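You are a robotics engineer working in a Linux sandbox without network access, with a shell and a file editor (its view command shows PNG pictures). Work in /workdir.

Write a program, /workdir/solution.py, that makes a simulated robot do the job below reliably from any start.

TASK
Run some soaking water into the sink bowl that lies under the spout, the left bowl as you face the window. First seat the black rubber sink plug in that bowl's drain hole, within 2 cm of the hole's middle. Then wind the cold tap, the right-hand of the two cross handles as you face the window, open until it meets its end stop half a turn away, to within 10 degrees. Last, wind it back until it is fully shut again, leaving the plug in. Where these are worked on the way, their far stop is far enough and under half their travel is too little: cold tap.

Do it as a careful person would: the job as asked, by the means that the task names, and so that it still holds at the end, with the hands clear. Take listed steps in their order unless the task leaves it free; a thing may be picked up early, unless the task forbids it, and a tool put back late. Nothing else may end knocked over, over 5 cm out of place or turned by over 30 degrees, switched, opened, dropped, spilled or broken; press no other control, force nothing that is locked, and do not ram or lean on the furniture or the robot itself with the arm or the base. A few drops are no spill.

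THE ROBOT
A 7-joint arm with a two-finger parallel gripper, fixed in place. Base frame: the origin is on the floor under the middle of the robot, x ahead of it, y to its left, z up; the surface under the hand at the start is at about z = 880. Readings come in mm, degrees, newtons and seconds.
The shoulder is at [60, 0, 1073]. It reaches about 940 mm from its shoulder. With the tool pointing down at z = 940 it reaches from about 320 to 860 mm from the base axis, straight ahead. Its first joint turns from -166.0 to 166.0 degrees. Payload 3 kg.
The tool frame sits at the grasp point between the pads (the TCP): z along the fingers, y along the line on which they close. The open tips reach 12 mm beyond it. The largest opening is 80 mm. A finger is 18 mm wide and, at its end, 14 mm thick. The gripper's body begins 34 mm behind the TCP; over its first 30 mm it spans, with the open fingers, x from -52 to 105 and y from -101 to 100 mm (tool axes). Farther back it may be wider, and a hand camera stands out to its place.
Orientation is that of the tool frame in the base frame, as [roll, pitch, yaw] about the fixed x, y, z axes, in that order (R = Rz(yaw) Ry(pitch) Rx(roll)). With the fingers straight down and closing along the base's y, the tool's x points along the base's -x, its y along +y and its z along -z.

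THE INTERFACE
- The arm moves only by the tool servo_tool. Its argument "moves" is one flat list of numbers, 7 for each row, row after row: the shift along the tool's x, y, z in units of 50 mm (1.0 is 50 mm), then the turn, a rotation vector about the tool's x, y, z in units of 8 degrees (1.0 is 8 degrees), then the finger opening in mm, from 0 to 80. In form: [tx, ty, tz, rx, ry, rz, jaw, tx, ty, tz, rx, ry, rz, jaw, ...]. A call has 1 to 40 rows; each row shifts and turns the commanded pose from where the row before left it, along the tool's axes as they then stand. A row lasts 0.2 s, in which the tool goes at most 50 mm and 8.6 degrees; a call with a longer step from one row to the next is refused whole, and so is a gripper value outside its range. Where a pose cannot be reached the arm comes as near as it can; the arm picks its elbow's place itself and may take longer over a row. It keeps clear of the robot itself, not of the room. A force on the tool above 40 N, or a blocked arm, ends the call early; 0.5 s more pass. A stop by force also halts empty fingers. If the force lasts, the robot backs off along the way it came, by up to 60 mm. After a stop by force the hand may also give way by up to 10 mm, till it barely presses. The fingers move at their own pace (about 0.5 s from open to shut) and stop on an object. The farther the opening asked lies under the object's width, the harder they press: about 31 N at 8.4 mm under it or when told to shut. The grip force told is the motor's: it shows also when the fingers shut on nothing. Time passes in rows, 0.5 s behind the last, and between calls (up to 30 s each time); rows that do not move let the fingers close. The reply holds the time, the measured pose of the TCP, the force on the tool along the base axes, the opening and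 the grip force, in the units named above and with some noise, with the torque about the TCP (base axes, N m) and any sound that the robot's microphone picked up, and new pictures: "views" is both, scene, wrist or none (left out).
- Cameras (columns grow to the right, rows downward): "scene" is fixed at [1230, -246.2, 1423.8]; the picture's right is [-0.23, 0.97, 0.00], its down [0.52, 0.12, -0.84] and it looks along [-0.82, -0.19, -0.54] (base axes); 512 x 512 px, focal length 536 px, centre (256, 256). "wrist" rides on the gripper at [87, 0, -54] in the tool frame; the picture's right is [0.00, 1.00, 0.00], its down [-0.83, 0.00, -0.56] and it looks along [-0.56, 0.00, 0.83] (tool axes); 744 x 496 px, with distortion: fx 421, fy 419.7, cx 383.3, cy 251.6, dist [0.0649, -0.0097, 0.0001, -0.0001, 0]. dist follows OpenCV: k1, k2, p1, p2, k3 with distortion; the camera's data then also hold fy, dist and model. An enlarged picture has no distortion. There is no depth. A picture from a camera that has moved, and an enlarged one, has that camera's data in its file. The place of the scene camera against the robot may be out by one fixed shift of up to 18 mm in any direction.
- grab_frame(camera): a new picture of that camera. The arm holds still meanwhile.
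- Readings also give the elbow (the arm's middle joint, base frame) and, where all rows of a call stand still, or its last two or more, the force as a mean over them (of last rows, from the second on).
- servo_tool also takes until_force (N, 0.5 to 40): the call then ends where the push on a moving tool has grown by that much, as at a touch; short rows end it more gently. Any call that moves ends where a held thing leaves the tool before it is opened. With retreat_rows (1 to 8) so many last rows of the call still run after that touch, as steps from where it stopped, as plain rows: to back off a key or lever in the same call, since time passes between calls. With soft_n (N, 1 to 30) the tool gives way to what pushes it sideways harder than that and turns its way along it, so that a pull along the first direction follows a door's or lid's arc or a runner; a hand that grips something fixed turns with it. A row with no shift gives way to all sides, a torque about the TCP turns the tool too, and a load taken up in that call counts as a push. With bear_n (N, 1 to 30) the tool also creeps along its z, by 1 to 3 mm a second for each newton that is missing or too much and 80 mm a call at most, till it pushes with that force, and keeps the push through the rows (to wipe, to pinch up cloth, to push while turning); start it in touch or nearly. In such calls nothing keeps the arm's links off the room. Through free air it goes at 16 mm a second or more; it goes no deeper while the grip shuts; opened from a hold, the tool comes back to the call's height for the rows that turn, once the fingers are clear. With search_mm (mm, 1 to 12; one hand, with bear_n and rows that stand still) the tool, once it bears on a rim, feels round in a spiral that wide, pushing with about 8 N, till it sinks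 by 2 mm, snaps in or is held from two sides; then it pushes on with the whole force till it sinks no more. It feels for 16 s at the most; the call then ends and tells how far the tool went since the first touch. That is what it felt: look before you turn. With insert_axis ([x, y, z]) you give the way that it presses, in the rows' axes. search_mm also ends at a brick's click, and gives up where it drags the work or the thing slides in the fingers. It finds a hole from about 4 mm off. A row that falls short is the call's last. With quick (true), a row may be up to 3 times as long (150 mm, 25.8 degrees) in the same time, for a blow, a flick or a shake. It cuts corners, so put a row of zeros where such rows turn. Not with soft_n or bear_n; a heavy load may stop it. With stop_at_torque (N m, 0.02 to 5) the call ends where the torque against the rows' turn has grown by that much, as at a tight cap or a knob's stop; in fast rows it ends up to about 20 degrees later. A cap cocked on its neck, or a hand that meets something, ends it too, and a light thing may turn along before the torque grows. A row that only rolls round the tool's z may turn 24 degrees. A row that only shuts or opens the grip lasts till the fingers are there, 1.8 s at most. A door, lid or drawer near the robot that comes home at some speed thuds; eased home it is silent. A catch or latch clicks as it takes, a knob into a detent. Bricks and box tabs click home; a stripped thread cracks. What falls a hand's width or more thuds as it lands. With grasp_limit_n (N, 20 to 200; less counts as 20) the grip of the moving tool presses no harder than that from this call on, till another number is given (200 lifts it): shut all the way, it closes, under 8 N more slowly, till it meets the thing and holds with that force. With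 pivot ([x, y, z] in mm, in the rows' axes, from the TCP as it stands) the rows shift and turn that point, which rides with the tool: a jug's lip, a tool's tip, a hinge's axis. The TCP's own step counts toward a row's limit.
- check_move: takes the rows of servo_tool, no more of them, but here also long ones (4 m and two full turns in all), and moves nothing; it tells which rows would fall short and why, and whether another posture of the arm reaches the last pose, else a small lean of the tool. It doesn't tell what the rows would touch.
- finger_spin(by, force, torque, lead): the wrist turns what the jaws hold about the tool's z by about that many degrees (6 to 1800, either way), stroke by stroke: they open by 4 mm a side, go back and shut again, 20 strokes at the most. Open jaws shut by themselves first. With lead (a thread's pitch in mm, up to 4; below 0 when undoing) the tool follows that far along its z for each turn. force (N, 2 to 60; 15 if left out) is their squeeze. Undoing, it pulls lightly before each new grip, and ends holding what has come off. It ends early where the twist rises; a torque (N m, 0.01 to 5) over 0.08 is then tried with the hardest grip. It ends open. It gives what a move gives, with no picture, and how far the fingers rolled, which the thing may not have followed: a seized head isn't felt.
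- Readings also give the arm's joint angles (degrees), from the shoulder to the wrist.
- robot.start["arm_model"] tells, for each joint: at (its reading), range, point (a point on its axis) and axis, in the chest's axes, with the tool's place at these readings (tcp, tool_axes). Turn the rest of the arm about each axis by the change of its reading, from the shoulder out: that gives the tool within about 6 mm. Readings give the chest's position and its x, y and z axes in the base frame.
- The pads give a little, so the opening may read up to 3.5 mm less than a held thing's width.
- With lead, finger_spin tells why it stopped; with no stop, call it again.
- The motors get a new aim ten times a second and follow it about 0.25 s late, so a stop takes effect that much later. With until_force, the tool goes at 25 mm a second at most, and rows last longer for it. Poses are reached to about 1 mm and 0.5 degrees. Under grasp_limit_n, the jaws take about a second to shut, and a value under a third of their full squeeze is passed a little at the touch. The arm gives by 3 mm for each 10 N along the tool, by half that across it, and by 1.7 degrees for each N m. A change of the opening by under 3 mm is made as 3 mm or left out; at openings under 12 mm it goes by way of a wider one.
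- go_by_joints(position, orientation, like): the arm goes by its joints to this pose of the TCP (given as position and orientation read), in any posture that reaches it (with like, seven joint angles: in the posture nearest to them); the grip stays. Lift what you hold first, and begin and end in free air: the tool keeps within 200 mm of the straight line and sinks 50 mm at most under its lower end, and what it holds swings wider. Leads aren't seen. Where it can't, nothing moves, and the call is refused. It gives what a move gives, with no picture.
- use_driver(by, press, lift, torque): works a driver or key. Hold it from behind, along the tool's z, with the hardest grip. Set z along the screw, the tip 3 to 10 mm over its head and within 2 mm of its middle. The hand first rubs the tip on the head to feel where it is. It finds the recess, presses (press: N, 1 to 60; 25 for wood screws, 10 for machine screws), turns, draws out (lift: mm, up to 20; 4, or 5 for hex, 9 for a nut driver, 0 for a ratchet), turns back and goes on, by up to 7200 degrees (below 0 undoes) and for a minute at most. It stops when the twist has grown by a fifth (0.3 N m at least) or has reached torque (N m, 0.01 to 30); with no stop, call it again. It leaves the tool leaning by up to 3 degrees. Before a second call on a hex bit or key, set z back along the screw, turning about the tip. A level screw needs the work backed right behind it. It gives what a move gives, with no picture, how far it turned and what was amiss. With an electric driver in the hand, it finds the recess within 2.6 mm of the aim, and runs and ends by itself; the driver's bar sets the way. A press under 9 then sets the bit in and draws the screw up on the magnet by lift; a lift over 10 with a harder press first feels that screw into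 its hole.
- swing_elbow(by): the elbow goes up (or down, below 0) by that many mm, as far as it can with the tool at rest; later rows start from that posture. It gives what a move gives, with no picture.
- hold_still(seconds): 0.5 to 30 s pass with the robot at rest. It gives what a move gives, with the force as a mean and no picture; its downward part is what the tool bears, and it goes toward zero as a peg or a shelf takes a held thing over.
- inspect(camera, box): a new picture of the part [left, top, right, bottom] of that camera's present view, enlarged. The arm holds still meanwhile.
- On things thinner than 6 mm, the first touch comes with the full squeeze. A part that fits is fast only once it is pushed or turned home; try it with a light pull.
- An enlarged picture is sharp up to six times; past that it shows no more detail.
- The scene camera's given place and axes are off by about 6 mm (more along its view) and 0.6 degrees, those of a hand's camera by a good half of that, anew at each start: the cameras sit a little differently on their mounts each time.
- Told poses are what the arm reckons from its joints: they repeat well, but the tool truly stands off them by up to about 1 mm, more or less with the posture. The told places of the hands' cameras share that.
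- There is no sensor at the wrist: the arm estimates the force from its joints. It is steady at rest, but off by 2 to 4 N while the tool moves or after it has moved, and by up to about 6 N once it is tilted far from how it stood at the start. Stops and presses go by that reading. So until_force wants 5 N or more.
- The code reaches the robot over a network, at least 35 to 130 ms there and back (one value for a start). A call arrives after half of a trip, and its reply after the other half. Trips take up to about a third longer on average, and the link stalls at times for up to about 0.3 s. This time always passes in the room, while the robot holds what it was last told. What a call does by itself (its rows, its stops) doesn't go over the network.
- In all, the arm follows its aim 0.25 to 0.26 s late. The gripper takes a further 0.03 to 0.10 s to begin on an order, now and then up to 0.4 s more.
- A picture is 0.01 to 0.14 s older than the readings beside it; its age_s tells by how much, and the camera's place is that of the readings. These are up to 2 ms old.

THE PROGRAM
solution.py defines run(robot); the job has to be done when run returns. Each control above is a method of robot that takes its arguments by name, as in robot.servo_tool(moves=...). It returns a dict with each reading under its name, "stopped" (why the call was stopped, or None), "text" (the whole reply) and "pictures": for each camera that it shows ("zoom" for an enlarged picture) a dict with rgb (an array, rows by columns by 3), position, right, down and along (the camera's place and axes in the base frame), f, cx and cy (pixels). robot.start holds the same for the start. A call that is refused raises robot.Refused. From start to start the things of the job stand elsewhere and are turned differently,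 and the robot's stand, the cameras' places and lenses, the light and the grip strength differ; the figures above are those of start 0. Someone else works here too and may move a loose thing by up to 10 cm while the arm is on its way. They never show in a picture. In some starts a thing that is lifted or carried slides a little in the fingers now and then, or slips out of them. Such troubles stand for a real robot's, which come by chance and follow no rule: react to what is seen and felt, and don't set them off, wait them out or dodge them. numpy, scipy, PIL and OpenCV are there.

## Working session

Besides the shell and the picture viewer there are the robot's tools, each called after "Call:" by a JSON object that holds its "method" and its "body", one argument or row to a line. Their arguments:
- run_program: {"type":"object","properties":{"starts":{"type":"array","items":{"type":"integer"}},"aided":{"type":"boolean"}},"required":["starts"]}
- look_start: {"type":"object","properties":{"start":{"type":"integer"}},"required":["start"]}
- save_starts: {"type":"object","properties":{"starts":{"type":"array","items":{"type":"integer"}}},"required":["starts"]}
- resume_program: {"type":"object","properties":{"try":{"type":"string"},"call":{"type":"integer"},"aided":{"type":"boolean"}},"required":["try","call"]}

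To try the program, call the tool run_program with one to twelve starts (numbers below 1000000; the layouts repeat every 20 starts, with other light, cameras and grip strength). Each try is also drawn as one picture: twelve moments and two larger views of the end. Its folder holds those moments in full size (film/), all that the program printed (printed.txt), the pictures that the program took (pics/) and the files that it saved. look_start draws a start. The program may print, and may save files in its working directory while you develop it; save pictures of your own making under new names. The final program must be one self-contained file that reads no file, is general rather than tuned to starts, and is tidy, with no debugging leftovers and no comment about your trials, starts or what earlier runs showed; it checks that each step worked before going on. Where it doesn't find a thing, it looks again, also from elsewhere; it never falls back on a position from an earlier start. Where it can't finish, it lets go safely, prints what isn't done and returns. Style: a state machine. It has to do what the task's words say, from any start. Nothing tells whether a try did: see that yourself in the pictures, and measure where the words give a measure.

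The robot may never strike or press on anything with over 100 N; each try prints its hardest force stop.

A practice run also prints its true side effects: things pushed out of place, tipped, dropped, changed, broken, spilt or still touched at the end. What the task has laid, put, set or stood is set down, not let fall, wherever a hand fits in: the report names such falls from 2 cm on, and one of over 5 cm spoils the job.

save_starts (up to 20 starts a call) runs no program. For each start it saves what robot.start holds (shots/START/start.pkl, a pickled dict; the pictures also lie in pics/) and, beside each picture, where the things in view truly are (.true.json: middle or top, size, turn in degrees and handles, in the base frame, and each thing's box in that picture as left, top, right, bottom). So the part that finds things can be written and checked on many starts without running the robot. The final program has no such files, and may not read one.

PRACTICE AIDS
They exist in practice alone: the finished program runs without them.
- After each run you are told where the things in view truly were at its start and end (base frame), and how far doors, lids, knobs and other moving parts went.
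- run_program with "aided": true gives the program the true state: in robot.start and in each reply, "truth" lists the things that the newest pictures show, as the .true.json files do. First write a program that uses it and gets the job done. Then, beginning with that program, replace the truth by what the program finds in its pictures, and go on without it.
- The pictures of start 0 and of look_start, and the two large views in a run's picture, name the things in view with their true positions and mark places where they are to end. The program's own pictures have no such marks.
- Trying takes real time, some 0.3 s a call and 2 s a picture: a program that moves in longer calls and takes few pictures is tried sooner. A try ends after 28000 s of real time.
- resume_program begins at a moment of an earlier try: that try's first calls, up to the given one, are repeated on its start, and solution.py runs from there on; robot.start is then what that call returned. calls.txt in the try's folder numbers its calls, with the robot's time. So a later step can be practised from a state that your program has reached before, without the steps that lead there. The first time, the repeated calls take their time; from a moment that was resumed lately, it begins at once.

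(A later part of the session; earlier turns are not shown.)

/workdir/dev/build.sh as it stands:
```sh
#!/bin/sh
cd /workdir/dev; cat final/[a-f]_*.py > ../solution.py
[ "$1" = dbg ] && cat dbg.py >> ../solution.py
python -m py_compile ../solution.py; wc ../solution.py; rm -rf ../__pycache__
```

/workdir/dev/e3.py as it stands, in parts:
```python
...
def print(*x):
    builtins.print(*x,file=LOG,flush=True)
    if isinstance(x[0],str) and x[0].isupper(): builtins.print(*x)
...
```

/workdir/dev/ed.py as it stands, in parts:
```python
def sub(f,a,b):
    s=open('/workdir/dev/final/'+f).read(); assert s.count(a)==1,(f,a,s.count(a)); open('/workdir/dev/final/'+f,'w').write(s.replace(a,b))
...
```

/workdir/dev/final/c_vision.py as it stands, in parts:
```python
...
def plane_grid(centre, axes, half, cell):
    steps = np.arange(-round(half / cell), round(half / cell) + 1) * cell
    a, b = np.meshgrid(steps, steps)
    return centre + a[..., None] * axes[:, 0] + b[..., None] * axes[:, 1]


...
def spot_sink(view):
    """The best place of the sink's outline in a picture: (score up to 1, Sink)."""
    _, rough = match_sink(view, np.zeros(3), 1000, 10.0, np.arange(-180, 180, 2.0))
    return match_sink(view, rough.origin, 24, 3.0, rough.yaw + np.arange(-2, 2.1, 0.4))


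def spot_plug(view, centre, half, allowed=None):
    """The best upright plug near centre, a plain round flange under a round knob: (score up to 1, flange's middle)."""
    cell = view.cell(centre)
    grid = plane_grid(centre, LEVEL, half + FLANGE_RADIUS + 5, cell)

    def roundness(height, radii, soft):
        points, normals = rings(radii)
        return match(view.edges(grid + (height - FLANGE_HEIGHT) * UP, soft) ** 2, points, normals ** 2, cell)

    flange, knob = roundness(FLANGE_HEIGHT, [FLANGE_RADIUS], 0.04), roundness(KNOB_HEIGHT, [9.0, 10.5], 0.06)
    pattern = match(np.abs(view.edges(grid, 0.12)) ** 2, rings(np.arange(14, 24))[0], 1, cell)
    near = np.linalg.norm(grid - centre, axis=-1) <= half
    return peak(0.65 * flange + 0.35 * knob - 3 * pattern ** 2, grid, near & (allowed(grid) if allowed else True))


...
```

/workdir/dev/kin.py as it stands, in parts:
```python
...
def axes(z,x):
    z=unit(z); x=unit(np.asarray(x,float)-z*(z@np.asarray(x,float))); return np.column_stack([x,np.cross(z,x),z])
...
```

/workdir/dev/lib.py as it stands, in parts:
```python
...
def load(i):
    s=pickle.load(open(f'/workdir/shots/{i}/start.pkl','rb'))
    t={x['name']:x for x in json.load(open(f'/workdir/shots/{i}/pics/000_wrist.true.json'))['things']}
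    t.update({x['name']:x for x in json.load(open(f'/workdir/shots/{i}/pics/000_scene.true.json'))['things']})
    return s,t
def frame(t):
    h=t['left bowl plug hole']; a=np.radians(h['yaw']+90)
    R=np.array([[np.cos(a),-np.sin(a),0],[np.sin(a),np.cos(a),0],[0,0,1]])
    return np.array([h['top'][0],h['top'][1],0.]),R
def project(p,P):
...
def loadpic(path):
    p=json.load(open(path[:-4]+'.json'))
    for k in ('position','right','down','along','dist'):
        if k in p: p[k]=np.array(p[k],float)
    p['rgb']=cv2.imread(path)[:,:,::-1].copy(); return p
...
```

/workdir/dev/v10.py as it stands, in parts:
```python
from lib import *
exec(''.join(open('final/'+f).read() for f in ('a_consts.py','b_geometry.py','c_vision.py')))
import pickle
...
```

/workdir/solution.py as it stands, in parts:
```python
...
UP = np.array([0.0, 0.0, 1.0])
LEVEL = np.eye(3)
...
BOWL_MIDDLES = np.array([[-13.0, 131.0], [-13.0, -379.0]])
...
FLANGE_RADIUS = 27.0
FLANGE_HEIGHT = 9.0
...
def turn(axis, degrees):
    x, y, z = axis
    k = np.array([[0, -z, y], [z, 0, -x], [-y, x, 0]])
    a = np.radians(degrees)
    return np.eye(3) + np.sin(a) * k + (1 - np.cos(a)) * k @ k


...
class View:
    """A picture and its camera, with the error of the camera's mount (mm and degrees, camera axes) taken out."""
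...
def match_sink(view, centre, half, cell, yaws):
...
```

```bash
cd /workdir; for s in 65 70 71; do echo == $s; head -70 runs/020_start$s/log.txt | cut -c1-220; done
```

```text
== 65
    spot_sink 0.0 [-474. -504.    0.] -114.0
    spot_sink 0.0 [ 658. -238.    0.] -0.0
    roll 75 False [ 522.7  -22.  1187.7] F [-0.7, 0.0, 1.1] T [-0.02, -0.34, 0.16] w 79.9 0.0
    spot_sink 0.39 [ 723. -192.    0.] -0.8
    roll 75 False [ 522.3  -21.9 1187. ] F [-0.6, -2.0, 1.0] T [0.27, -0.22, 0.02] w 79.9 0.0
    spot_sink 0.23 [ 723. -189.    0.] -0.4
    roll -225 False [ 522.6  -22.  1187.4] F [0.4, -1.1, 0.1] T [-0.03, -0.22, 0.07] w 79.9 0.0
    spot_sink 0.47 [727. 313.   0.] -0.4
LOCATE_SINK -> SURVEY t 21.6 [-202.1 -336.4 1187.4] w 79.9 q [-35. -20.  28. 120.   9.  78. -86.]
    TRUE plug [265. 181. 895.] [-461.1 -135.2  895. ] 0 [ 0.  0. 10.]
    spot_sink 0.74 [726. 314.   0.] -0.0
SURVEY -> FIND_PLUG t 29.2 [-419.6 -123.3 1340.1] w 79.9 q [ 13. -35.  13. 110.  11. 111.  27.]
    grip 80 None [-419.6 -123.5 1340.3] F [0.6, -1.1, 0.3] T [-0.01, -0.12, 0.05] w 79.9 0.0
    TRUE plug [265. 181. 895.] [-461. -133.  895.] 0 [ 0.  0. 10.]
    spot_plug 0.9 [265.2 178.9 889. ]
FIND_PLUG -> HOVER t 34.3 [-419.6 -125.  1340.2] w 79.9 q [ 13. -35.  12. 110.  11. 111.  26.]
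    plan_grasp [-19.2  -3.8 -53.8] [ 40. -21.  -3. 166.   9.  54.  19.]
    TRUE plug [265. 181. 895.] [-461. -133.  895.] 0 [ 0.  0. 10.]
    spot_plug 0.84 [263.6 180.5 889. ]
HOVER -> CALIBRATE t 42.0 [-436.9 -130.6  973.4] w 79.9 q [ 39. -26.  -5. 158.   6.  66.  20.]
    TRUE plug [265. 181. 895.] [-461. -133.  895.] 0 [ 0.  0. 10.]
    spot_plug 0.7 [265.2 179.7 889. ]
    trace_disc [265.2 180.1 889. ] 27.0 0.97
    TRUE plug [265. 181. 895.] [-461. -133.  895.] 0 [ 0.  0. 10.]
    spot_plug 0.84 [263.6 181.3 889. ]
    trace_disc [263.4 181.7 889. ] 27.0 0.93
    TRUE plug [265. 181. 895.] [-461. -133.  895.] 0 [ 0.  0. 10.]
    spot_plug 0.83 [263.6 180.5 889. ]
    trace_disc [263.6 180.2 889. ] 26.8 0.99
    adjust [ 0.8  0.8 -0.  -0.1  0.   0. ] [264.5 181.3 888.9] 0.6
CALIBRATE -> HOVER t 55.4 [-436.7 -130.2  974. ] w 79.9 q [ 39. -27.  -5. 159.   6.  66.  20.]
    plan_grasp [-19.2  -3.9 -53.8] [ 40. -21.  -3. 166.   9.  54.  19.]
    TRUE plug [265. 181. 895.] [-461. -133.  895.] 0 [ 0.  0. 10.]
    spot_plug 0.85 [264.5 181.3 889. ]
HOVER -> GRASP t 60.8 [-437.6 -127.7  973.9] w 79.9 q [ 39. -26.  -4. 158.   6.  66.  20.]
    grip 45 None [-437.8 -127.9  974. ] F [-0.1, -0.8, 0.5] T [0.2, -0.28, -0.02] w 45.0 0.1
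    TRUE plug [248. 126. 895.] [-478. -188.  895.] 0 [ 0.  0. 10.]
    spot_plug 0.18 [274.1 218.1 889. ]
GRASP -> HOVER t 65.8 [-437.6 -127.1  974.1] w 45.0 q [ 39. -26.  -4. 158.   7.  66.  20.]
    plan_grasp [-10.8 -16.4 -53.8] [ 32. -20.  13. 165.  -0.  55. -13.]
    TRUE plug [248. 126. 895.] [-478. -188.  895.] 0 [ 0.  0. 10.]
    spot_plug 0.92 [246.9 126.1 889. ]
HOVER -> HOVER t 71.5 [-448.2 -112.9  973.9] w 45.0 q [ 32. -25.  13. 157.   1.  68. -14.]
    plan_grasp [  6.5  13.3 -55.3] [  18.  -17.   -4.  165. -154.  -24.  107.]
RECOVER -> FIND_PLUG t 71.5 [-448.2 -112.9  973.9] w 45.0 q [ 32. -25.  13. 157.   1.  68. -14.]
    grip 80 None [-448.2 -112.8  973.9] F [-1.2, -2.0, 0.8] T [0.12, -0.37, 0.0] w 79.9 0.1
    TRUE plug [248. 126. 895.] [-478. -188.  895.] 0 [ 0.  0. 10.]
    spot_plug 0.92 [248.8 125.9 889. ]
FIND_PLUG -> HOVER t 79.9 [-419.9 -124.9 1340.4] w 79.9 q [ 33. -34.   1. 110.   4. 110.  35.]
    plan_grasp [  6.6  13.3 -55.3] [  18.  -17.   -4.  165. -154.  -24.  107.]
RECOVER -> FIND_PLUG t 79.9 [-419.9 -124.9 1340.4] w 79.9 q [ 33. -34.   1. 110.   4. 110.  35.]
    grip 80 None [-420.1 -124.7 1340.1] F [-0.7, -1.3, -1.5] T [0.15, -0.19, -0.1] w 79.9 0.0
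    TRUE plug [248. 126. 895.] [-478. -188.  895.] 0 [ 0.  0. 10.]
    spot_plug 0.92 [248.8 125.9 889. ]
FIND_PLUG -> HOVER t 88.1 [-420.1 -124.7 1340.1] w 79.9 q [ 33. -34.   1. 110.   4. 110.  35.]
    plan_grasp [  6.6  13.3 -55.3] [  18.  -17.   -4.  165. -154.  -24.  107.]
RECOVER -> FIND_PLUG t 88.1 [-420.1 -124.7 1340.1] w 79.9 q [ 33. -34.   1. 110.   4. 110.  35.]
    grip 80 None [-420.1 -124.7 1340.1] F [-0.6, -1.3, -1.6] T [0.17, -0.18, -0.1] w 79.9 0.0
    TRUE plug [248. 126. 895.] [-478. -188.  895.] 0 [ 0.  0. 10.]
    spot_plug 0.92 [248.8 125.9 889. ]
FIND_PLUG -> HOVER t 96.1 [-420.1 -124.7 1340.1] w 79.9 q [ 33. -34.   1. 110.   4. 110.  35.]
    plan_grasp [  6.6  13.3 -55.3] [  18.  -17.   -4.  165. -154.  -24.  107.]
RECOVER -> FIND_PLUG t 96.1 [-420.1 -124.7 1340.1] w 79.9 q [ 33. -34.   1. 110.   4. 110.  35.]
    grip 80 None [-420.1 -124.7 1340.1] F [-0.6, -1.2, -1.5] T [0.17, -0.17, -0.09] w 79.9 0.0
    TRUE plug [248. 126. 895.] [-478. -188.  895.] 0 [ 0.  0. 10.]
    spot_plug 0.92 [248.8 125.9 889. ]
FIND_PLUG -> HOVER t 104.0 [-420.1 -124.7 1340.1] w 79.9 q [ 33. -34.   1. 110.   4. 110.  35.]
    plan_grasp [  6.6  13.3 -55.3] [  18.  -17.   -4.  165. -154.  -24.  107.]
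RECOVER -> FIND_PLUG t 104.0 [-420.1 -124.7 1340.1] w 79.9 q [ 33. -34.   1. 110.   4. 110.  35.]
    grip 80 None [-420.1 -124.7 1340.1] F [-0.5, -1.2, -1.5] T [0.16, -0.16, -0.09] w 79.9 0.1
== 70
    spot_sink 0.0 [ 692. -974.    0.] -5.2
    spot_sink 0.0 [ 759. -395.    0.] -4.0
    roll 75 False [ 363.7 -330.8 1270.9] F [0.8, 1.0, -0.1] T [0.03, 0.06, 0.01] w 80.0 0.0
    spot_sink 0.52 [ 334. -761.    0.] -44.0
LOCATE_SINK -> SURVEY t 8.3 [-277.5  330.1 1270.9] w 80.0 q [-31. -19. -13. 109.  -4.  90.  32.]
    TRUE plug [ 566. -120.  895.] [-278.4  622.3  895. ] 0 [ 0.  0. 10.]
    spot_sink 0.52 [ 333. -750.    0.] -45.2
SURVEY -> FIND_PLUG t 14.7 [-414.2   99.6 1340. ] w 80.0 q [-51. -24. -20. 100. -12. 108. -28.]
    grip 80 None [-414.    99.5 1340.2] F [0.4, 0.4, -0.1] T [0.09, 0.15, -0.18] w 80.0 0.0
    TRUE plug [ 566. -120.  895.] [-282.8  609.2  895. ] 0 [ 0.  0. 10.]
    spot_plug 0.22 [ 544.1 -430.7  889. ]
    TRUE plug [ 566. -120.  895.] [-282.8  609.2  895. ] 0 [ 0.  0. 10.]
    spot_plug 0.25 [ 604.3 -368.6  889. ]
RECOVER -> FIND_PLUG t 24.2 [-419.9  100.2 1340.1] w 80.0 q [-54. -24. -18. 100. -11. 108. -29.]
    grip 80 None [-420.   100.  1339.9] F [-0.5, -0.1, -0.1] T [0.13, -0.06, -0.02] w 80.0 0.1
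    TRUE plug [ 566. -120.  895.] [-282.8  609.2  895. ] 0 [ 0.  0. 10.]
    spot_plug 0.21 [ -233.2 -1049.5   889. ]
    TRUE plug [ 566. -120.  895.] [-282.8  609.2  895. ] 0 [ 0.  0. 10.]
    spot_plug 0.25 [ 152.2 -738.7  889. ]
RECOVER -> FIND_PLUG t 31.0 [-419.6  100.4 1340.5] w 80.0 q [-54. -24. -18. 100. -11. 108. -28.]
    grip 80 None [-419.5   99.9 1340.5] F [-0.6, -0.7, 0.1] T [0.16, -0.16, -0.04] w 80.0 0.0
    TRUE plug [ 566. -120.  895.] [-282.8  609.2  895. ] 0 [ 0.  0. 10.]
    spot_plug 0.2 [ 204.1 -493.6  889. ]
    TRUE plug [ 566. -120.  895.] [-282.8  609.2  895. ] 0 [ 0.  0. 10.]
    spot_plug 0.23 [ 605.  -368.8  889. ]
RECOVER -> FIND_PLUG t 37.9 [-420.5  100.1 1340.1] w 80.0 q [-54. -24. -19. 101. -11. 108. -29.]
    grip 80 None [-420.3   99.7 1340. ] F [-1.9, -0.6, -0.1] T [0.04, -0.14, -0.09] w 80.0 0.0
    TRUE plug [ 566. -120.  895.] [-282.8  609.2  895. ] 0 [ 0.  0. 10.]
    spot_plug 0.21 [ -237.  -1052.1   889. ]
    TRUE plug [ 566. -120.  895.] [-282.8  609.2  895. ] 0 [ 0.  0. 10.]
    spot_plug 0.22 [ 603.9 -370.1  889. ]
RECOVER -> FIND_PLUG t 44.7 [-420.2   99.9 1339.9] w 80.0 q [-55. -24. -18. 101. -10. 108. -29.]
    grip 80 None [-420.3   99.9 1340.1] F [-1.0, 0.0, 0.2] T [0.13, -0.17, -0.02] w 80.0 0.0
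    TRUE plug [ 566. -120.  895.] [-282.8  609.2  895. ] 0 [ 0.  0. 10.]
    spot_plug 0.21 [ -230.6 -1049.3   889. ]
    TRUE plug [ 566. -120.  895.] [-282.8  609.2  895. ] 0 [ 0.  0. 10.]
    spot_plug 0.24 [ 605.4 -368.7  889. ]
RECOVER -> FIND_PLUG t 51.3 [-420.   100.  1340.4] w 80.0 q [-55. -24. -18. 101. -11. 108. -29.]
    grip 80 None [-419.9   99.7 1340.2] F [-1.2, -0.5, 0.3] T [0.12, -0.11, 0.06] w 80.0 0.1
    TRUE plug [ 566. -120.  895.] [-282.8  609.2  895. ] 0 [ 0.  0. 10.]
    spot_plug 0.22 [ -230.4 -1053.9   889. ]
    TRUE plug [ 566. -120.  895.] [-282.8  609.2  895. ] 0 [ 0.  0. 10.]
    spot_plug 0.22 [ 604.8 -368.9  889. ]
RECOVER -> FIND_PLUG t 57.8 [-419.9  100.4 1339.6] w 80.0 q [-55. -24. -18. 101. -11. 108. -29.]
    grip 80 None [-419.7   99.9 1339.7] F [-0.6, -0.4, 0.1] T [0.13, -0.06, -0.02] w 80.0 0.1
    TRUE plug [ 566. -120.  895.] [-282.8  609.2  895. ] 0 [ 0.  0. 10.]
    spot_plug 0.21 [ 542.1 -435.6  889. ]
    TRUE plug [ 566. -120.  895.] [-282.8  609.2  895. ] 0 [ 0.  0. 10.]
    spot_plug 0.21 [ -15.  -707.1  889. ]
RECOVER -> FIND_PLUG t 64.6 [-420.1  100.2 1339.8] w 80.0 q [-55. -24. -18. 100. -11. 108. -29.]
    grip 80 None [-420.1   99.9 1339.9] F [-0.9, -0.1, -0.4] T [0.22, -0.12, -0.01] w 80.0 0.1
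    TRUE plug [ 566. -120.  895.] [-282.8  609.2  895. ] 0 [ 0.  0. 10.]
    spot_plug 0.21 [ 202.8 -493.6  889. ]
    TRUE plug [ 566. -120.  895.] [-282.8  609.2  895. ] 0 [ 0.  0. 10.]
    spot_plug 0.21 [ 149.3 -735.8  889. ]
RECOVER -> END t 71.4 [-420.3  100.1 1340.4] w 80.0 q [-55. -24. -18. 101. -11. 108. -28.]
== 71
    spot_sink 0.0 [-1024. -1024.     0.] -182.0
    spot_sink 0.0 [-1024. -1024.     0.] -182.0
    roll -75 False [ 413.2  253.4 1228.5] F [1.2, 0.5, 1.1] T [-0.02, -0.1, -0.01] w 80.0 0.1
    spot_sink 0.24 [696. 620.   0.] 4.8
    roll -75 False [ 413.7  254.2 1228.3] F [-0.5, -0.2, 0.3] T [0.11, -0.13, -0.06] w 80.0 0.0
    spot_sink 0.13 [ 57. 854.   0.] 93.2
    roll 225 False [ 413.8  253.6 1228.6] F [1.1, 0.0, -0.2] T [-0.04, -0.04, 0.0] w 80.0 0.0
    spot_sink 0.46 [730. 114.   0.] -0.0
LOCATE_SINK -> SURVEY t 20.4 [-316.2  139.6 1228.6] w 80.0 q [ 21. -23.  12. 119.   5.  84. 107.]
    TRUE plug [ 305. -123.  895.] [-425. -237.  895.] 0 [ 0.  0. 10.]
    spot_sink 0.74 [726. 117.   0.] -0.4
SURVEY -> FIND_PLUG t 27.2 [-414.9 -130.7 1340.3] w 80.0 q [ 23. -44. -12. 115.  -8. 116.  11.]
    grip 80 None [-414.9 -130.6 1340.2] F [1.0, -0.4, 0.9] T [0.07, 0.01, -0.14] w 80.0 0.0
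    TRUE plug [ 305. -123.  895.] [-419.3 -242.9  895. ] 0 [ 0.  0. 10.]
    spot_plug 0.91 [ 307.2 -120.1  889. ]
FIND_PLUG -> HOVER t 31.9 [-419.6 -125.3 1340. ] w 80.0 q [ 21. -45. -10. 115.  -7. 116.  12.]
    plan_grasp [  0.    0.  -57.3] [ 35. -90. -79. 170. -80.  92.  51.]
    TRUE plug [ 305. -123.  895.] [-419.3 -242.9  895. ] 0 [ 0.  0. 10.]
    spot_plug 0.84 [ 306.4 -121.7  889. ]
HOVER -> CALIBRATE t 38.6 [-417.2 -239.2  978.2] w 80.0 q [ 33. -82. -61. 167. -61.  89.  48.]
    TRUE plug [ 305. -123.  895.] [-419.3 -242.9  895. ] 0 [ 0.  0. 10.]
    spot_plug 0.83 [ 302.4 -126.5  889. ]
    trace_disc [ 302.3 -126.3  889. ] 26.7 1.0
    TRUE plug [ 305. -123.  895.] [-419.3 -242.9  895. ] 0 [ 0.  0. 10.]
    spot_plug 0.84 [ 302.4 -122.5  889. ]
    trace_disc [ 302.7 -122.9  889. ] 26.7 1.0
    TRUE plug [ 305. -123.  895.] [-419.3 -242.9  895. ] 0 [ 0.  0. 10.]
    spot_plug 0.84 [ 306.4 -121.7  889. ]
    trace_disc [ 306.1 -121.4  889. ] 26.8 1.0
    adjust [-2.9  0.4 -1.2 -0.  -0.1 -0. ] [ 305.2 -124.6  889. ] 0.6
CALIBRATE -> HOVER t 51.2 [-417.3 -239.3  978.5] w 80.0 q [ 31. -78. -60. 168. -58.  85.  46.]
    plan_grasp [  0.    0.  -57.3] [ 34. -90. -79. 170. -80.  92.  51.]
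    TRUE plug [ 305. -123.  895.] [-419.3 -242.9  895. ] 0 [ 0.  0. 10.]
    spot_plug 0.83 [ 305.2 -124.6  889. ]
HOVER -> GRASP t 54.7 [-419.2 -244.7  978.1] w 80.0 q [ 32. -83. -62. 167. -61.  89.  48.]
    grip 45 None [-419.  -244.6  978.2] F [1.0, 0.8, 0.1] T [-0.15, 0.0, -0.05] w 44.9 0.2
    TRUE plug [ 305. -123.  895.] [-419.3 -242.9  895. ] 0 [ 0.  0. 10.]
    spot_plug 0.59 [ 305.2 -124.6  889. ]
    feel  False [-419.6 -244.5  908.5] F [1.2, -0.6, 1.4] T [0.04, 0.0, -0.02] w 44.9 0.0
    grip 0 None [-419.5 -244.6  908.7] F [1.4, 0.0, 1.7] T [-0.01, 0.02, -0.03] w 13.0 20.8
GRASP -> CARRY t 62.8 [-419.4 -244.5  945.2] w 13.3 q [ 19. -61. -57. 171. -53.  66.  38.]
    TRUE plug [653. 168. 933.] [-73.4  50.5 933. ] 10 [-1. -1. 10.]
    spot_hole 0.63 [726.8 109.8 740. ]
    trace_disc [726.9 109.  740. ] 22.8 0.7
CARRY -> SEAT t 70.6 [-75.6  59.2 945. ] w 12.5 q [ 12.  20.   4. 112.  -2.  49. 100.]
INJECT seat off [-10.2 -12.3   0. ]
    feel  True [ -0.3   0.5 775. ] F [0.4, 1.2, 0.9] T [-0.2, -0.11, -0.01] w 12.5 21.3
    feel  True [ -0.5   4.3 774.6] F [1.9, 1.2, 2.2] T [-0.15, 0.01, -0.09] w 12.5 20.6
    feel  True [  0.7  -5.  774.7] F [-0.1, -0.4, 2.3] T [-0.06, -0.22, -0.07] w 12.5 21.3
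    feel  True [ -0.3   0.6 774.7] F [-0.6, 0.3, 1.0] T [-0.06, -0.24, -0.14] w 12.5 21.4
    feel  False [  3.1   1.  771.1] F [3.1, 2.4, 11.5] T [-0.17, -0.25, -0.14] w 12.8 20.7
    grip 45 None [  2.8   0.9 771. ] F [-0.4, 0.5, -0.1] T [-0.11, -0.3, -0.17] w 44.9 0.1
SEAT -> CHECK_PLUG t 91.5 [  0.1  -0.6 821. ] w 44.9 q [  8.  39.   0. 100.  -1.  41.  91.]
    TRUE plug [723. 100. 758.] [ -3.8  -9.  758. ] 16 [0. 3. 9.]
    spot_plug 0.47 [723.7  97.  747. ]
CHECK_PLUG -> HOVER t 91.5 [-10.1 -12.9 821. ] w 44.9 q [  8.  39.   0. 100.  -1.  41.  91.]
    plan_grasp [  0.    0.  -57.3] [  6.  46.   3.  97.  -3.  37. 107.]
    TRUE plug [723. 100. 758.] [ -3.8  -9.  758. ] 16 [0. 3. 9.]
    spot_plug 0.28 [722.1  95.4 754. ]
HOVER -> FIND_PLUG t 97.9 [ -3.2 -11.9 843.2] w 44.9 q [ 10.  38.  -2.  99.   2.  44. 104.]
    grip 80 None [ -3.1 -12.1 843.3] F [-0.1, 0.0, 0.5] T [-0.01, 0.01, -0.13] w 80.0 0.1
    TRUE plug [723. 100. 758.] [ -3.8  -9.  758. ] 16 [0. 3. 9.]
    spot_tipped 0.25 [644.1  -5.9 900. ] 339.0
    spot_plug 0.21 [448.3 276.2 889. ]
    spot_plug 0.21 [448.3 276.2 889. ]
    TRUE plug [723. 100. 758.] [ -3.8  -9.  758. ] 16 [0. 3. 9.]
    spot_tipped 0.21 [630.6   1.6 900. ] 318.0
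    spot_plug 0.21 [449.1 588.9 889. ]
    spot_plug 0.21 [449.1 588.9 889. ]
    TRUE plug [723. 100. 758.] [ -3.8  -9.  758. ] 16 [0. 3. 9.]
```

```bash
cd /workdir; echo "survey scores:"; for f in runs/*/log.txt; do grep -B1 '^SURVEY ->' $f | grep spot_sink | awk '{print $2}'; done | sort -n | uniq -c; echo "first-fix scores:"; for f in runs/01[0-9]*/log.txt; do head -2 $f | grep spot_sink | awk '{printf "%s ", $2}'; echo; done | awk 'NF==2{print ($1>$2)?$1:$2}' | sort -n | uniq -c; ls runs/020_start70/pics runs/020_start71/pics | head -60
```

```text
survey scores:
      1 0.51
      1 0.52
      1 0.59
      1 0.6
      1 0.63
      1 0.64
      1 0.65
      2 0.66
      8 0.67
      3 0.68
      6 0.69
      1 0.7
      4 0.71
      7 0.72
      8 0.73
     11 0.74
     14 0.75
      5 0.76
      3 0.77
      5 0.78
first-fix scores:
      1 0.49
      1 0.5
      2 0.51
      1 0.54
      5 0.55
      7 0.56
      4 0.57
      8 0.58
      1 0.59
      5 0.62
      1 0.63
      9 0.64
      1 0.65
      6 0.66
      2 0.67
      1 0.68
      3 0.69
      1 0.7
      1 0.71
runs/020_start70/pics:
000_scene.json
000_scene.png
000_wrist.json
000_wrist.png
003_wrist.json
003_wrist.png
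007_wrist.json
007_wrist.png
011_wrist.json
011_wrist.png
013_wrist.json
013_wrist.png
017_wrist.json
017_wrist.png
019_wrist.json
019_wrist.png
023_wrist.json
023_wrist.png
025_wrist.json
025_wrist.png
029_wrist.json
029_wrist.png
031_wrist.json
031_wrist.png
035_wrist.json
035_wrist.png
037_wrist.json
037_wrist.png
041_wrist.json
041_wrist.png
043_wrist.json
043_wrist.png
047_wrist.json
047_wrist.png
049_wrist.json
049_wrist.png
053_wrist.json
053_wrist.png
055_wrist.json
055_wrist.png

runs/020_start71/pics:
000_scene.json
000_scene.png
000_wrist.json
000_wrist.png
003_wrist.json
003_wrist.png
006_wrist.json
006_wrist.png
009_wrist.json
009_wrist.png
013_wrist.json
013_wrist.png
016_wrist.json
016_wrist.png
019_wrist.json
019_wrist.png
024_wrist.json
```

```bash
cd /workdir; cat dev/lib.py dev/ed.py dev/mont.py dev/summ.sh; sed -n 70,140p runs/020_start71/log.txt | cut -c1-200
```

```text
import pickle, json, numpy as np, cv2
def load(i):
    s=pickle.load(open(f'/workdir/shots/{i}/start.pkl','rb'))
    t={x['name']:x for x in json.load(open(f'/workdir/shots/{i}/pics/000_wrist.true.json'))['things']}
    t.update({x['name']:x for x in json.load(open(f'/workdir/shots/{i}/pics/000_scene.true.json'))['things']})
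    return s,t
def frame(t):
    h=t['left bowl plug hole']; a=np.radians(h['yaw']+90)
    R=np.array([[np.cos(a),-np.sin(a),0],[np.sin(a),np.cos(a),0],[0,0,1]])
    return np.array([h['top'][0],h['top'][1],0.]),R
def project(p,P):
    d=np.asarray(P,float)-p['position']
    z=d@p['along']; x=(d@p['right'])/z; y=(d@p['down'])/z
    if 'dist' in p:
        k1,k2,p1,p2,k3=p['dist']; r2=x*x+y*y
        g=1+k1*r2+k2*r2*r2+k3*r2**3
        bad=(r2>2.0)|(z<=0)
        x,y=x*g+2*p1*x*y+p2*(r2+2*x*x),y*g+p1*(r2+2*y*y)+2*p2*x*y
        x=np.where(bad,-9,x)
    return np.stack([p['f']*x+p['cx'],p.get('fy',p['f'])*y+p['cy']],-1)
def rect(p,o,R,z,u=(-500,300),v=(-700,600),s=1.0):
    U,V=np.meshgrid(np.arange(u[1],u[0],-s),np.arange(v[1],v[0],-s),indexing='ij')
    P=o+U[...,None]*R[:,0]+V[...,None]*R[:,1]+np.array([0,0,z])
    q=project(p,P).astype(np.float32)
    return cv2.remap(p['rgb'],q[...,0],q[...,1],cv2.INTER_LINEAR)
def loadpic(path):
    p=json.load(open(path[:-4]+'.json'))
    for k in ('position','right','down','along','dist'):
        if k in p: p[k]=np.array(p[k],float)
    p['rgb']=cv2.imread(path)[:,:,::-1].copy(); return p
import glob
def datasets():
    for d in sorted(glob.glob('/workdir/runs/00[56]_*/data.pkl')):
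        yield d.split('/')[-2], pickle.load(open(d,'rb'))
def sub(f,a,b):
    s=open('/workdir/dev/final/'+f).read(); assert s.count(a)==1,(f,a,s.count(a)); open('/workdir/dev/final/'+f,'w').write(s.replace(a,b))
def block(f,start,end,new):
    s=open('/workdir/dev/final/'+f).read(); i=s.index(start); j=s.index(end,i+1) if end else len(s)
    open('/workdir/dev/final/'+f,'w').write(s[:i]+new+s[j:])
import sys,cv2,numpy as np
def mont(files,out,n=3,w=620,h=None):
    ims=[cv2.imread(f) if isinstance(f,str) else f for f in files]
    h=h or int(w*2/3); L=[]
    for f,im in zip(files,ims):
        s=min(w/im.shape[1],h/im.shape[0]); im=cv2.resize(im,None,fx=s,fy=s,interpolation=cv2.INTER_AREA)
        c=np.zeros((h,w,3),np.uint8); c[:min(h,im.shape[0]),:min(w,im.shape[1])]=im[:h,:w]
        if isinstance(f,str): cv2.putText(c,f.split('/')[-1][:-4],(5,18),0,.55,(0,255,0),1)
        L.append(c)
    while len(L)%n: L.append(L[0]*0)
    cv2.imwrite(out,np.vstack([np.hstack(L[i:i+n]) for i in range(0,len(L),n)]))
if __name__=='__main__': mont(sys.argv[3:],'/workdir/dev/m.png',int(sys.argv[1]),int(sys.argv[2]))
#!/bin/sh
for d in /workdir/runs/$1_*; do echo == ${d##*/}; grep "INJECT\|!!!\|plan_righting\|TAKE_TIPPED ->\|SHIFT_PLUG ->\|CHECK_PLUG ->" $d/log.txt | sed 's/ q \[.*//; s/array//' | cut -c1-150 | head -${2:-14}; done
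    TRUE plug [723. 100. 758.] [ -3.8  -9.  758. ] 16 [0. 3. 9.]
    spot_tipped 0.28 [633.6 -21.  900. ] 51.0
    spot_plug 0.23 [ 631.2 -635.3  889. ]
    spot_plug 0.23 [ 631.2 -635.3  889. ]
    TRUE plug [723. 100. 758.] [ -3.8  -9.  758. ] 16 [0. 3. 9.]
    spot_tipped 0.36 [719.4 104.3 765. ] 273.0
    spot_plug 0.45 [722.   96.9 754. ]
    spot_plug 0.45 [722.   96.9 754. ]
FIND_PLUG -> HOVER t 133.3 [-75.1 131.2 994.6] w 80.0 q [  22.   14.    2.  118.  -31.   32. -117.]
    plan_grasp [  0.    0.  -57.3] [ 7. 45.  1. 97. -2. 37. 91.]
    TRUE plug [723. 100. 758.] [ -3.8  -9.  758. ] 16 [0. 3. 9.]
    spot_plug 0.33 [724.4  94.5 754. ]
HOVER -> FIND_PLUG t 145.9 [ -5.5 -12.5 842.4] w 80.0 q [ 7. 38.  1. 99. -1. 43. 91.]
    grip 80 None [ -5.4 -12.6 842.5] F [-0.6, 0.6, 0.0] T [-0.09, -0.18, -0.03] w 80.0 0.0
    TRUE plug [723. 100. 758.] [ -3.8  -9.  758. ] 16 [0. 3. 9.]
    spot_tipped 0.26 [644.1  -5.9 900. ] 339.0
    spot_plug 0.22 [650.5  -9.6 889. ]
    spot_plug 0.22 [650.5  -9.6 889. ]
    TRUE plug [723. 100. 758.] [ -3.8  -9.  758. ] 16 [0. 3. 9.]
    spot_tipped 0.2 [630.6   3.2 900. ] 303.0
    spot_plug 0.21 [449.1 588.8 889. ]
    spot_plug 0.21 [449.1 588.8 889. ]
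    TRUE plug [723. 100. 758.] [ -3.8  -9.  758. ] 16 [0. 3. 9.]
    spot_tipped 0.27 [633.6 -21.  900. ] 51.0
    spot_plug 0.24 [ 631.3 -635.6  889. ]
    spot_plug 0.24 [ 631.3 -635.6  889. ]
    TRUE plug [723. 100. 758.] [ -3.8  -9.  758. ] 16 [0. 3. 9.]
    spot_tipped 0.39 [718.6 104.3 765. ] 279.0
    spot_plug 0.47 [722.   97.7 754. ]
    spot_plug 0.47 [722.   97.7 754. ]
FIND_PLUG -> HOVER t 184.1 [-75.  130.7 995.1] w 80.0 q [  22.   13.    2.  119.  -31.   32. -117.]
    plan_grasp [  0.    0.  -57.3] [ 7. 45.  1. 97. -2. 37. 91.]
    TRUE plug [723. 100. 758.] [ -3.8  -9.  758. ] 16 [0. 3. 9.]
    spot_plug 0.33 [722.   97.7 754. ]
HOVER -> FIND_PLUG t 197.7 [ -5.3 -11.8 842.1] w 80.0 q [ 7. 38.  1. 99. -1. 44. 90.]
    grip 80 None [ -5.5 -11.8 842.4] F [0.2, 0.5, 0.7] T [-0.3, -0.19, 0.01] w 80.0 0.1
    TRUE plug [723. 100. 758.] [ -3.8  -9.  758. ] 16 [0. 3. 9.]
    spot_tipped 0.24 [644.1  -5.9 900. ] -3.0
    spot_plug 0.22 [448.2 322.6 889. ]
    spot_plug 0.22 [448.2 322.6 889. ]
    TRUE plug [723. 100. 758.] [ -3.8  -9.  758. ] 16 [0. 3. 9.]
    spot_tipped 0.2 [630.8   1.6 900. ] 309.0
    spot_plug 0.21 [449.1 588.7 889. ]
    spot_plug 0.21 [449.1 588.7 889. ]
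    TRUE plug [723. 100. 758.] [ -3.8  -9.  758. ] 16 [0. 3. 9.]
    spot_tipped 0.28 [633.6 -21.  900. ] 51.0
    spot_plug 0.24 [ 580.4 -510.4  889. ]
    spot_plug 0.24 [ 580.4 -510.4  889. ]
    TRUE plug [723. 100. 758.] [ -3.8  -9.  758. ] 16 [0. 3. 9.]
    spot_tipped 0.4 [719.4 104.3 765. ] 270.0
    spot_plug 0.46 [722.   96.1 754. ]
    spot_plug 0.46 [722.   96.1 754. ]
FIND_PLUG -> HOVER t 234.1 [-75.1 131.2 994.7] w 80.0 q [  22.   13.    1.  119.  -31.   32. -117.]
    plan_grasp [  0.    0.  -57.3] [ 7. 45.  1. 97. -2. 37. 91.]
    TRUE plug [723. 100. 758.] [ -3.8  -9.  758. ] 16 [0. 3. 9.]
    spot_plug 0.32 [724.4  94.5 754. ]
HOVER -> FIND_PLUG t 246.8 [ -5.7 -12.9 842.7] w 80.0 q [ 8. 37.  1. 99. -0. 43. 90.]
    grip 80 None [ -5.9 -12.9 843. ] F [-0.1, 0.2, 0.8] T [-0.14, -0.15, -0.03] w 80.0 0.1
    TRUE plug [723. 100. 758.] [ -3.8  -9.  758. ] 16 [0. 3. 9.]
    spot_tipped 0.25 [644.1  -5.9 900. ] 339.0
    spot_plug 0.22 [650.3  -8.4 889. ]
    spot_plug 0.22 [650.3  -8.4 889. ]
    TRUE plug [723. 100. 758.] [ -3.8  -9.  758. ] 16 [0. 3. 9.]
    spot_tipped 0.21 [619.8   1.6 900. ] 309.0
    spot_plug 0.22 [449.  588.6 889. ]
    spot_plug 0.22 [449.  588.6 889. ]
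    TRUE plug [723. 100. 758.] [ -3.8  -9.  758. ] 16 [0. 3. 9.]
    spot_tipped 0.29 [633.6 -20.8 900. ] 51.0
    spot_plug 0.23 [ 631.3 -634.1  889. ]
    spot_plug 0.23 [ 631.3 -634.1  889. ]
    TRUE plug [723. 100. 758.] [ -3.8  -9.  758. ] 16 [0. 3. 9.]
```

```bash
cd /workdir; ls runs/020_start71/pics/*.png | head -20 | tr '\n' ' '; f=$(ls runs/020_start71/pics/*_wrist.png); set -- $f; python dev/mont.py 2 740 runs/020_start70/pics/003_wrist.png runs/020_start70/pics/007_wrist.png ${14} ${15}
```

```text
runs/020_start71/pics/000_scene.png runs/020_start71/pics/000_wrist.png runs/020_start71/pics/003_wrist.png runs/020_start71/pics/006_wrist.png runs/020_start71/pics/009_wrist.png runs/020_start71/pics/013_wrist.png runs/020_start71/pics/016_wrist.png runs/020_start71/pics/019_wrist.png runs/020_start71/pics/024_wrist.png runs/020_start71/pics/027_wrist.png runs/020_start71/pics/031_wrist.png runs/020_start71/pics/034_wrist.png runs/020_start71/pics/037_wrist.png runs/020_start71/pics/048_wrist.png runs/020_start71/pics/067_wrist.png runs/020_start71/pics/074_wrist.png runs/020_start71/pics/082_wrist.png runs/020_start71/pics/085_wrist.png runs/020_start71/pics/088_wrist.png runs/020_start71/pics/092_wrist.png 
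```

View /workdir/dev/m.png

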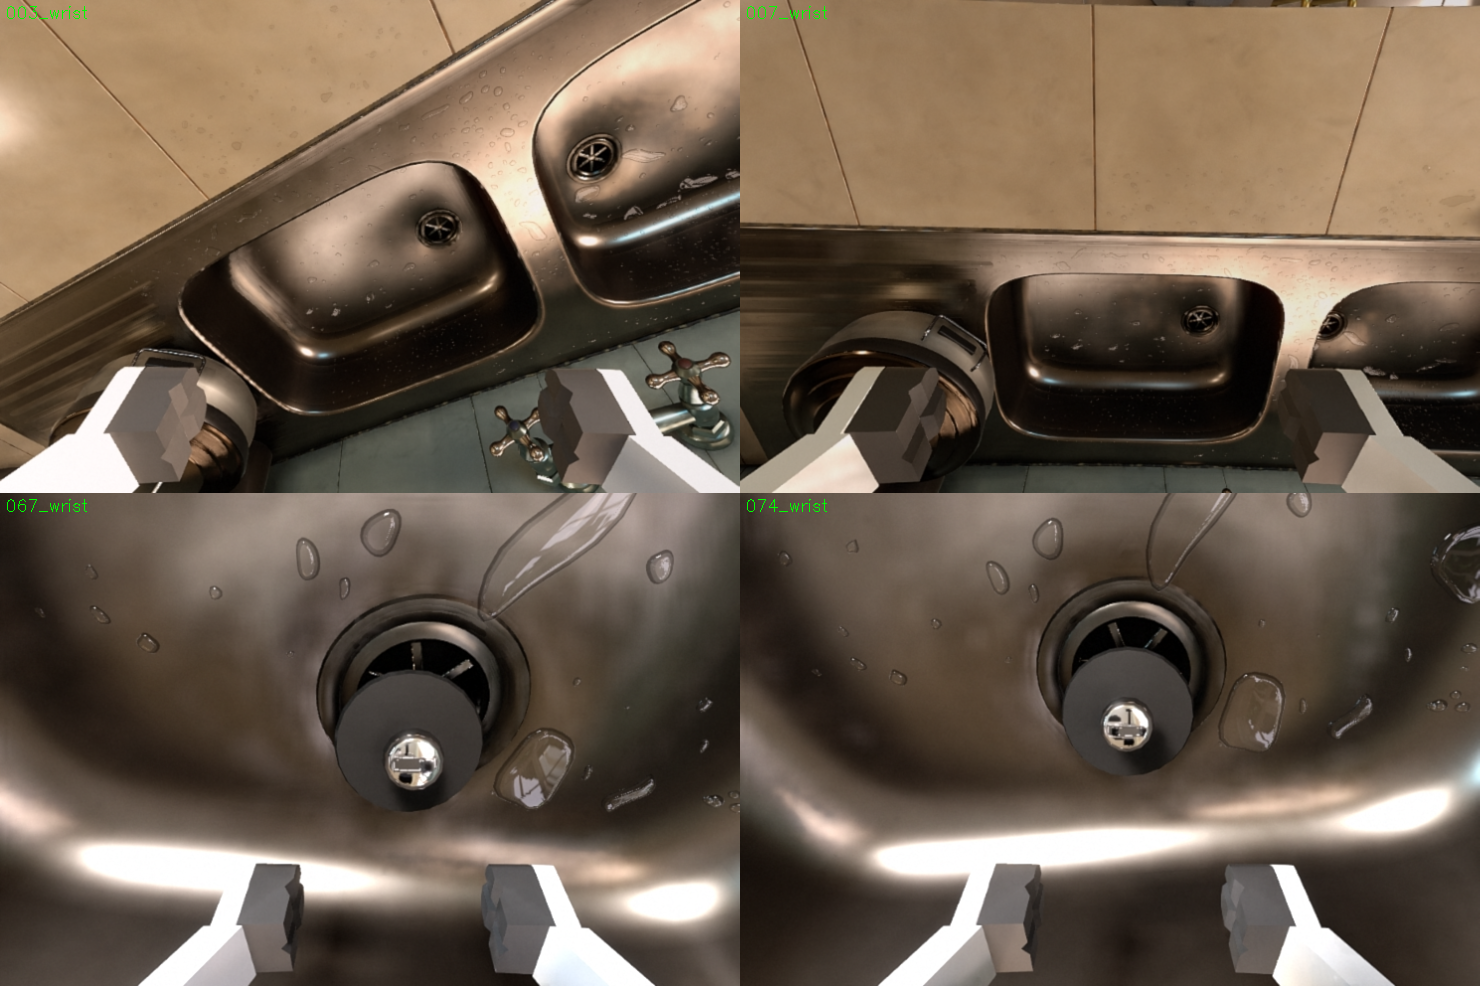

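```bash
cd /workdir/dev; ./build.sh; cat > p30.py <<'EOF'
import sys; sys.path.insert(0,'/workdir')
from lib import *
import solution as S
np.set_printoptions(precision=1,suppress=True)
for f in ('003','007'):
    v=S.View(loadpic(f'/workdir/runs/020_start70/pics/{f}_wrist.png'))
    sc,r=S.match_sink(v,np.zeros(3),1000,10.0,np.arange(-180,180,2.0))
    print(f,'rough',sc,r.origin,r.yaw)
    for k in (0,510,-510):
        a,b=S.match_sink(v,r.origin+k*r.v,40,10.0,r.yaw+np.arange(-4,4.1,1))
        c,d=S.match_sink(v,b.origin,24,3.0,b.yaw+np.arange(-2,2.1,.4))
        print('  ',k,round(a,2),b.origin,b.yaw,round(c,2),d.origin,d.yaw)
s,t=load(10); print(frame(t))
EOF
python p30.py; for f in /workdir/runs/*/log.txt; do grep -B1 '^SURVEY ->' $f | grep spot_sink | awk -v f=$f '$2<0.66{print f,$0}'; done
```

```text
 1207  6932 55685 ../solution.py
003 rough 0.3690643012523651 [ 340. -740.    0.] -44.0
   0 0.38 [ 340. -740.    0.] -45.0 0.52 [ 334. -761.    0.] -44.2
   510 0.35 [ 694.3 -383.1    0. ] -45.0 0.55 [ 700.3 -392.1    0. ] -45.4
   -510 0.11 [   15.7 -1066.9     0. ] -46.0 0.17 [   21.7 -1081.9     0. ] -44.8
007 rough 0.33235642313957214 [ 330. -750.    0.] -44.0
   0 0.33 [ 330. -750.    0.] -44.0 0.52 [ 333. -750.    0.] -45.2
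   510 0.32 [ 694.3 -393.1    0. ] -46.0 0.55 [ 697.3 -393.1    0. ] -45.6
   -510 0.11 [    5.7 -1076.9     0. ] -44.0 0.15 [    8.7 -1070.9     0. ] -45.2
(array([ 699., -399.,    0.]), array([[ 0.7,  0.7,  0. ],
       [-0.7,  0.7,  0. ],
       [ 0. ,  0. ,  1. ]]))
/workdir/runs/010_start118/log.txt     spot_sink 0.51 [723. 157.   0.] -0.4
/workdir/runs/010_start118/log.txt     spot_sink 0.64 [723. 163.   0.] -0.4
/workdir/runs/019_start62/log.txt     spot_sink 0.6 [ 267. -733.    0.] -90.0
/workdir/runs/019_start72/log.txt     spot_sink 0.65 [567. 593.   0.] 45.2
/workdir/runs/020_start63/log.txt     spot_sink 0.59 [ 691. -326.    0.] -44.8
/workdir/runs/020_start64/log.txt     spot_sink 0.63 [ 213. -720.    0.] -90.0
/workdir/runs/020_start70/log.txt     spot_sink 0.52 [ 333. -750.    0.] -45.2
```

```bash
cd /workdir/dev; cp -r final final_v2; cat > e1.py <<'EOF'
from ed import *
sub('c_vision.py','''    """The best place of the sink's outline in a picture: (score up to 1, Sink)."""
    _, rough = match_sink(view, np.zeros(3), 1000, 10.0, np.arange(-180, 180, 2.0))
    return match_sink(view, rough.origin, 24, 3.0, rough.yaw + np.arange(-2, 2.1, 0.4))
''','''    """The best place of the sink's outline in a picture: (score up to 1, Sink). One bowl can pass for the other."""
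    _, rough = match_sink(view, np.zeros(3), 1000, 10.0, np.arange(-180, 180, 2.0))
    pitch = np.ptp(BOWL_MIDDLES[:, 1]) * rough.v
    fits = [match_sink(view, rough.origin + k * pitch, 30, 3.0, rough.yaw + np.arange(-2, 2.1, 0.4)) for k in (-1, 0, 1)]
    return max(fits, key=lambda fit: fit[0])
''')
sub('c_vision.py','''def spot_plug(view, centre, half, allowed=None):
    """The best upright plug near centre, a plain round flange under a round knob: (score up to 1, flange's middle)."""
    cell = view.cell(centre)
    grid = plane_grid(centre, LEVEL, half + FLANGE_RADIUS + 5, cell)
''','''def spot_plug(view, centre, half, allowed=None, axes=LEVEL):
    """The best standing plug near centre, a plain round flange under a round knob: (score up to 1, flange's middle)."""
    cell = view.cell(centre)
    grid = plane_grid(centre, axes, half + FLANGE_RADIUS + 5, cell)
''')
sub('c_vision.py','grid + (height - FLANGE_HEIGHT) * UP, soft','grid + (height - FLANGE_HEIGHT) * axes[:, 2], soft')
EOF
python e1.py; ./build.sh; cat > p31.py <<'EOF'
import sys,re,glob,time; sys.path.insert(0,'/workdir')
from lib import *
import solution as S
np.set_printoptions(precision=1,suppress=True)
for d in sorted(glob.glob('/workdir/runs/01[6-9]_*')+glob.glob('/workdir/runs/020_*')):
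    n=int(d.split('start')[1]); s,t=load(n%20); o,R=frame(t)
    log=open(d+'/log.txt').read()
    k=0
    for f in sorted(glob.glob(d+'/pics/*_wrist.png'))[1:]:
        p=loadpic(f); v=S.View(p); dr=o+[0,0,752]
        if np.linalg.norm(v.position-dr)>330: continue
        q=project(p,dr)
        if not(60<q[0]<680 and 50<q[1]<330): continue
        k+=1
        if k>14: break
        a,pa=S.spot_plug(v,o+[0,0,754],30); b,pb=S.spot_plug(v,o+[0,0,747],30)
        t0=time.time()
        fits=[(*S.spot_plug(v,dr,30,None,S.turn(S.turn(S.UP,sd)[:,0],14)),sd) for sd in range(0,360,30)]
        c,pc,sd=max(fits,key=lambda x:x[0])
        print(d[-11:],f[-13:-10],int(np.linalg.norm(v.position-dr)),'floor %.2f seat %.2f tilt %.2f'%(a,b,c),(pc-o)@R,sd,'%.2f'%(time.time()-t0))
EOF
python p31.py > p31.txt; wc -l p31.txt; awk '$9>0.28' p31.txt | cut -c1-100
```

```text
 1209  6963 55866 ../solution.py
71 p31.txt
017_start42 137 151 floor 0.59 seat 0.64 tilt 0.53 [ -3.2  -0.8 752.2] 90 0.23
017_start46 120 150 floor 0.56 seat 0.65 tilt 0.62 [  0.8   4.  751.7] 240 0.23
018_start45 145 151 floor 0.53 seat 0.58 tilt 0.53 [  0.9   5.6 751.5] 240 0.24
018_start47 155 149 floor 0.62 seat 0.67 tilt 0.57 [  2.8  -0.5 752.3] 150 0.24
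019_start60 147 150 floor 0.60 seat 0.63 tilt 0.55 [ -0.5   2.8 751.4] 180 0.23
019_start62 130 149 floor 0.72 seat 0.46 tilt 0.52 [  1.6   3.9 751.4] 120 0.22
019_start66 188 150 floor 0.57 seat 0.63 tilt 0.54 [ -0.   -1.6 752.3] 210 0.24
019_start67 108 150 floor 0.57 seat 0.63 tilt 0.54 [  3.3  -1.1 752.8] 180 0.24
019_start69 134 148 floor 0.64 seat 0.64 tilt 0.57 [ -0.   -3.1 752.7] 210 0.24
020_start61 058 148 floor 0.36 seat 0.37 tilt 0.48 [ 11.6   4.  754.9] 180 0.23
020_start61 129 148 floor 0.62 seat 0.67 tilt 0.59 [  1.6   2.4 752. ] 150 0.23
020_start63 067 149 floor 0.65 seat 0.60 tilt 0.50 [ -5.1   2.9 752.4] 90 0.25
020_start64 063 152 floor 0.33 seat 0.40 tilt 0.44 [-13.2   4.  755.3] 0 0.22
020_start64 073 165 floor 0.30 seat 0.35 tilt 0.49 [-13.3   1.  754.8] 30 0.25
020_start64 098 172 floor 0.42 seat 0.44 tilt 0.48 [-16.3   4.  756.1] 0 0.23
020_start64 102 138 floor 0.40 seat 0.40 tilt 0.36 [ -6.2   0.  750.5] 180 0.24
020_start64 128 150 floor 0.53 seat 0.58 tilt 0.55 [ -4.8   4.  751.7] 60 0.22
020_start68 074 150 floor 0.66 seat 0.63 tilt 0.58 [  2.4   0.  752.3] 210 0.25
020_start71 067 142 floor 0.30 seat 0.45 tilt 0.48 [ -1.6 -12.4 755.1] 180 0.23
020_start71 074 161 floor 0.30 seat 0.38 tilt 0.54 [  1.4 -13.3 755. ] 210 0.23
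020_start71 100 160 floor 0.34 seat 0.39 tilt 0.52 [ -0.8 -12.4 755.1] 180 0.23
020_start71 125 161 floor 0.34 seat 0.40 tilt 0.54 [ -1.4 -13.3 755. ] 150 0.24
020_start71 148 161 floor 0.33 seat 0.39 tilt 0.52 [ -1.4 -13.3 755. ] 150 0.21
020_start71 171 160 floor 0.33 seat 0.39 tilt 0.53 [ -0.6 -13.3 754.9] 150 0.24
020_start71 193 160 floor 0.33 seat 0.41 tilt 0.54 [ -0.8 -12.4 755.1] 180 0.24
020_start71 216 160 floor 0.34 seat 0.40 tilt 0.52 [ -0.8 -13.2 755.3] 180 0.24
020_start71 238 160 floor 0.32 seat 0.40 tilt 0.51 [ -1.4 -13.3 755. ] 150 0.23
020_start71 260 155 floor 0.33 seat 0.36 tilt 0.56 [ -3.2 -10.9 754.7] 180 0.22
020_start71 280 149 floor 0.29 seat 0.34 tilt 0.54 [  1.6 -11.6 754.9] 180 0.22
020_start71 303 160 floor 0.34 seat 0.40 tilt 0.53 [ -1.4 -13.3 755. ] 150 0.24
020_start71 325 155 floor 0.32 seat 0.35 tilt 0.56 [ -2.4 -10.9 754.7] 180 0.24
020_start73 076 171 floor 0.52 seat 0.48 tilt 0.54 [ -3.2   9.3 754.3] 270 0.22
020_start73 081 134 floor 0.30 seat 0.31 tilt 0.47 [ -1.6   7.8 753.9] 270 0.23
020_start73 090 170 floor 0.69 seat 0.56 tilt 0.62 [ -1.6   9.3 754.3] 270 0.22
020_start73 093 135 floor 0.45 seat 0.43 tilt 0.48 [  0.    0.8 751.8] 120 0.22
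020_start73 124 149 floor 0.57 seat 0.59 tilt 0.57 [  2.4   0.  752.3] 120 0.23
```

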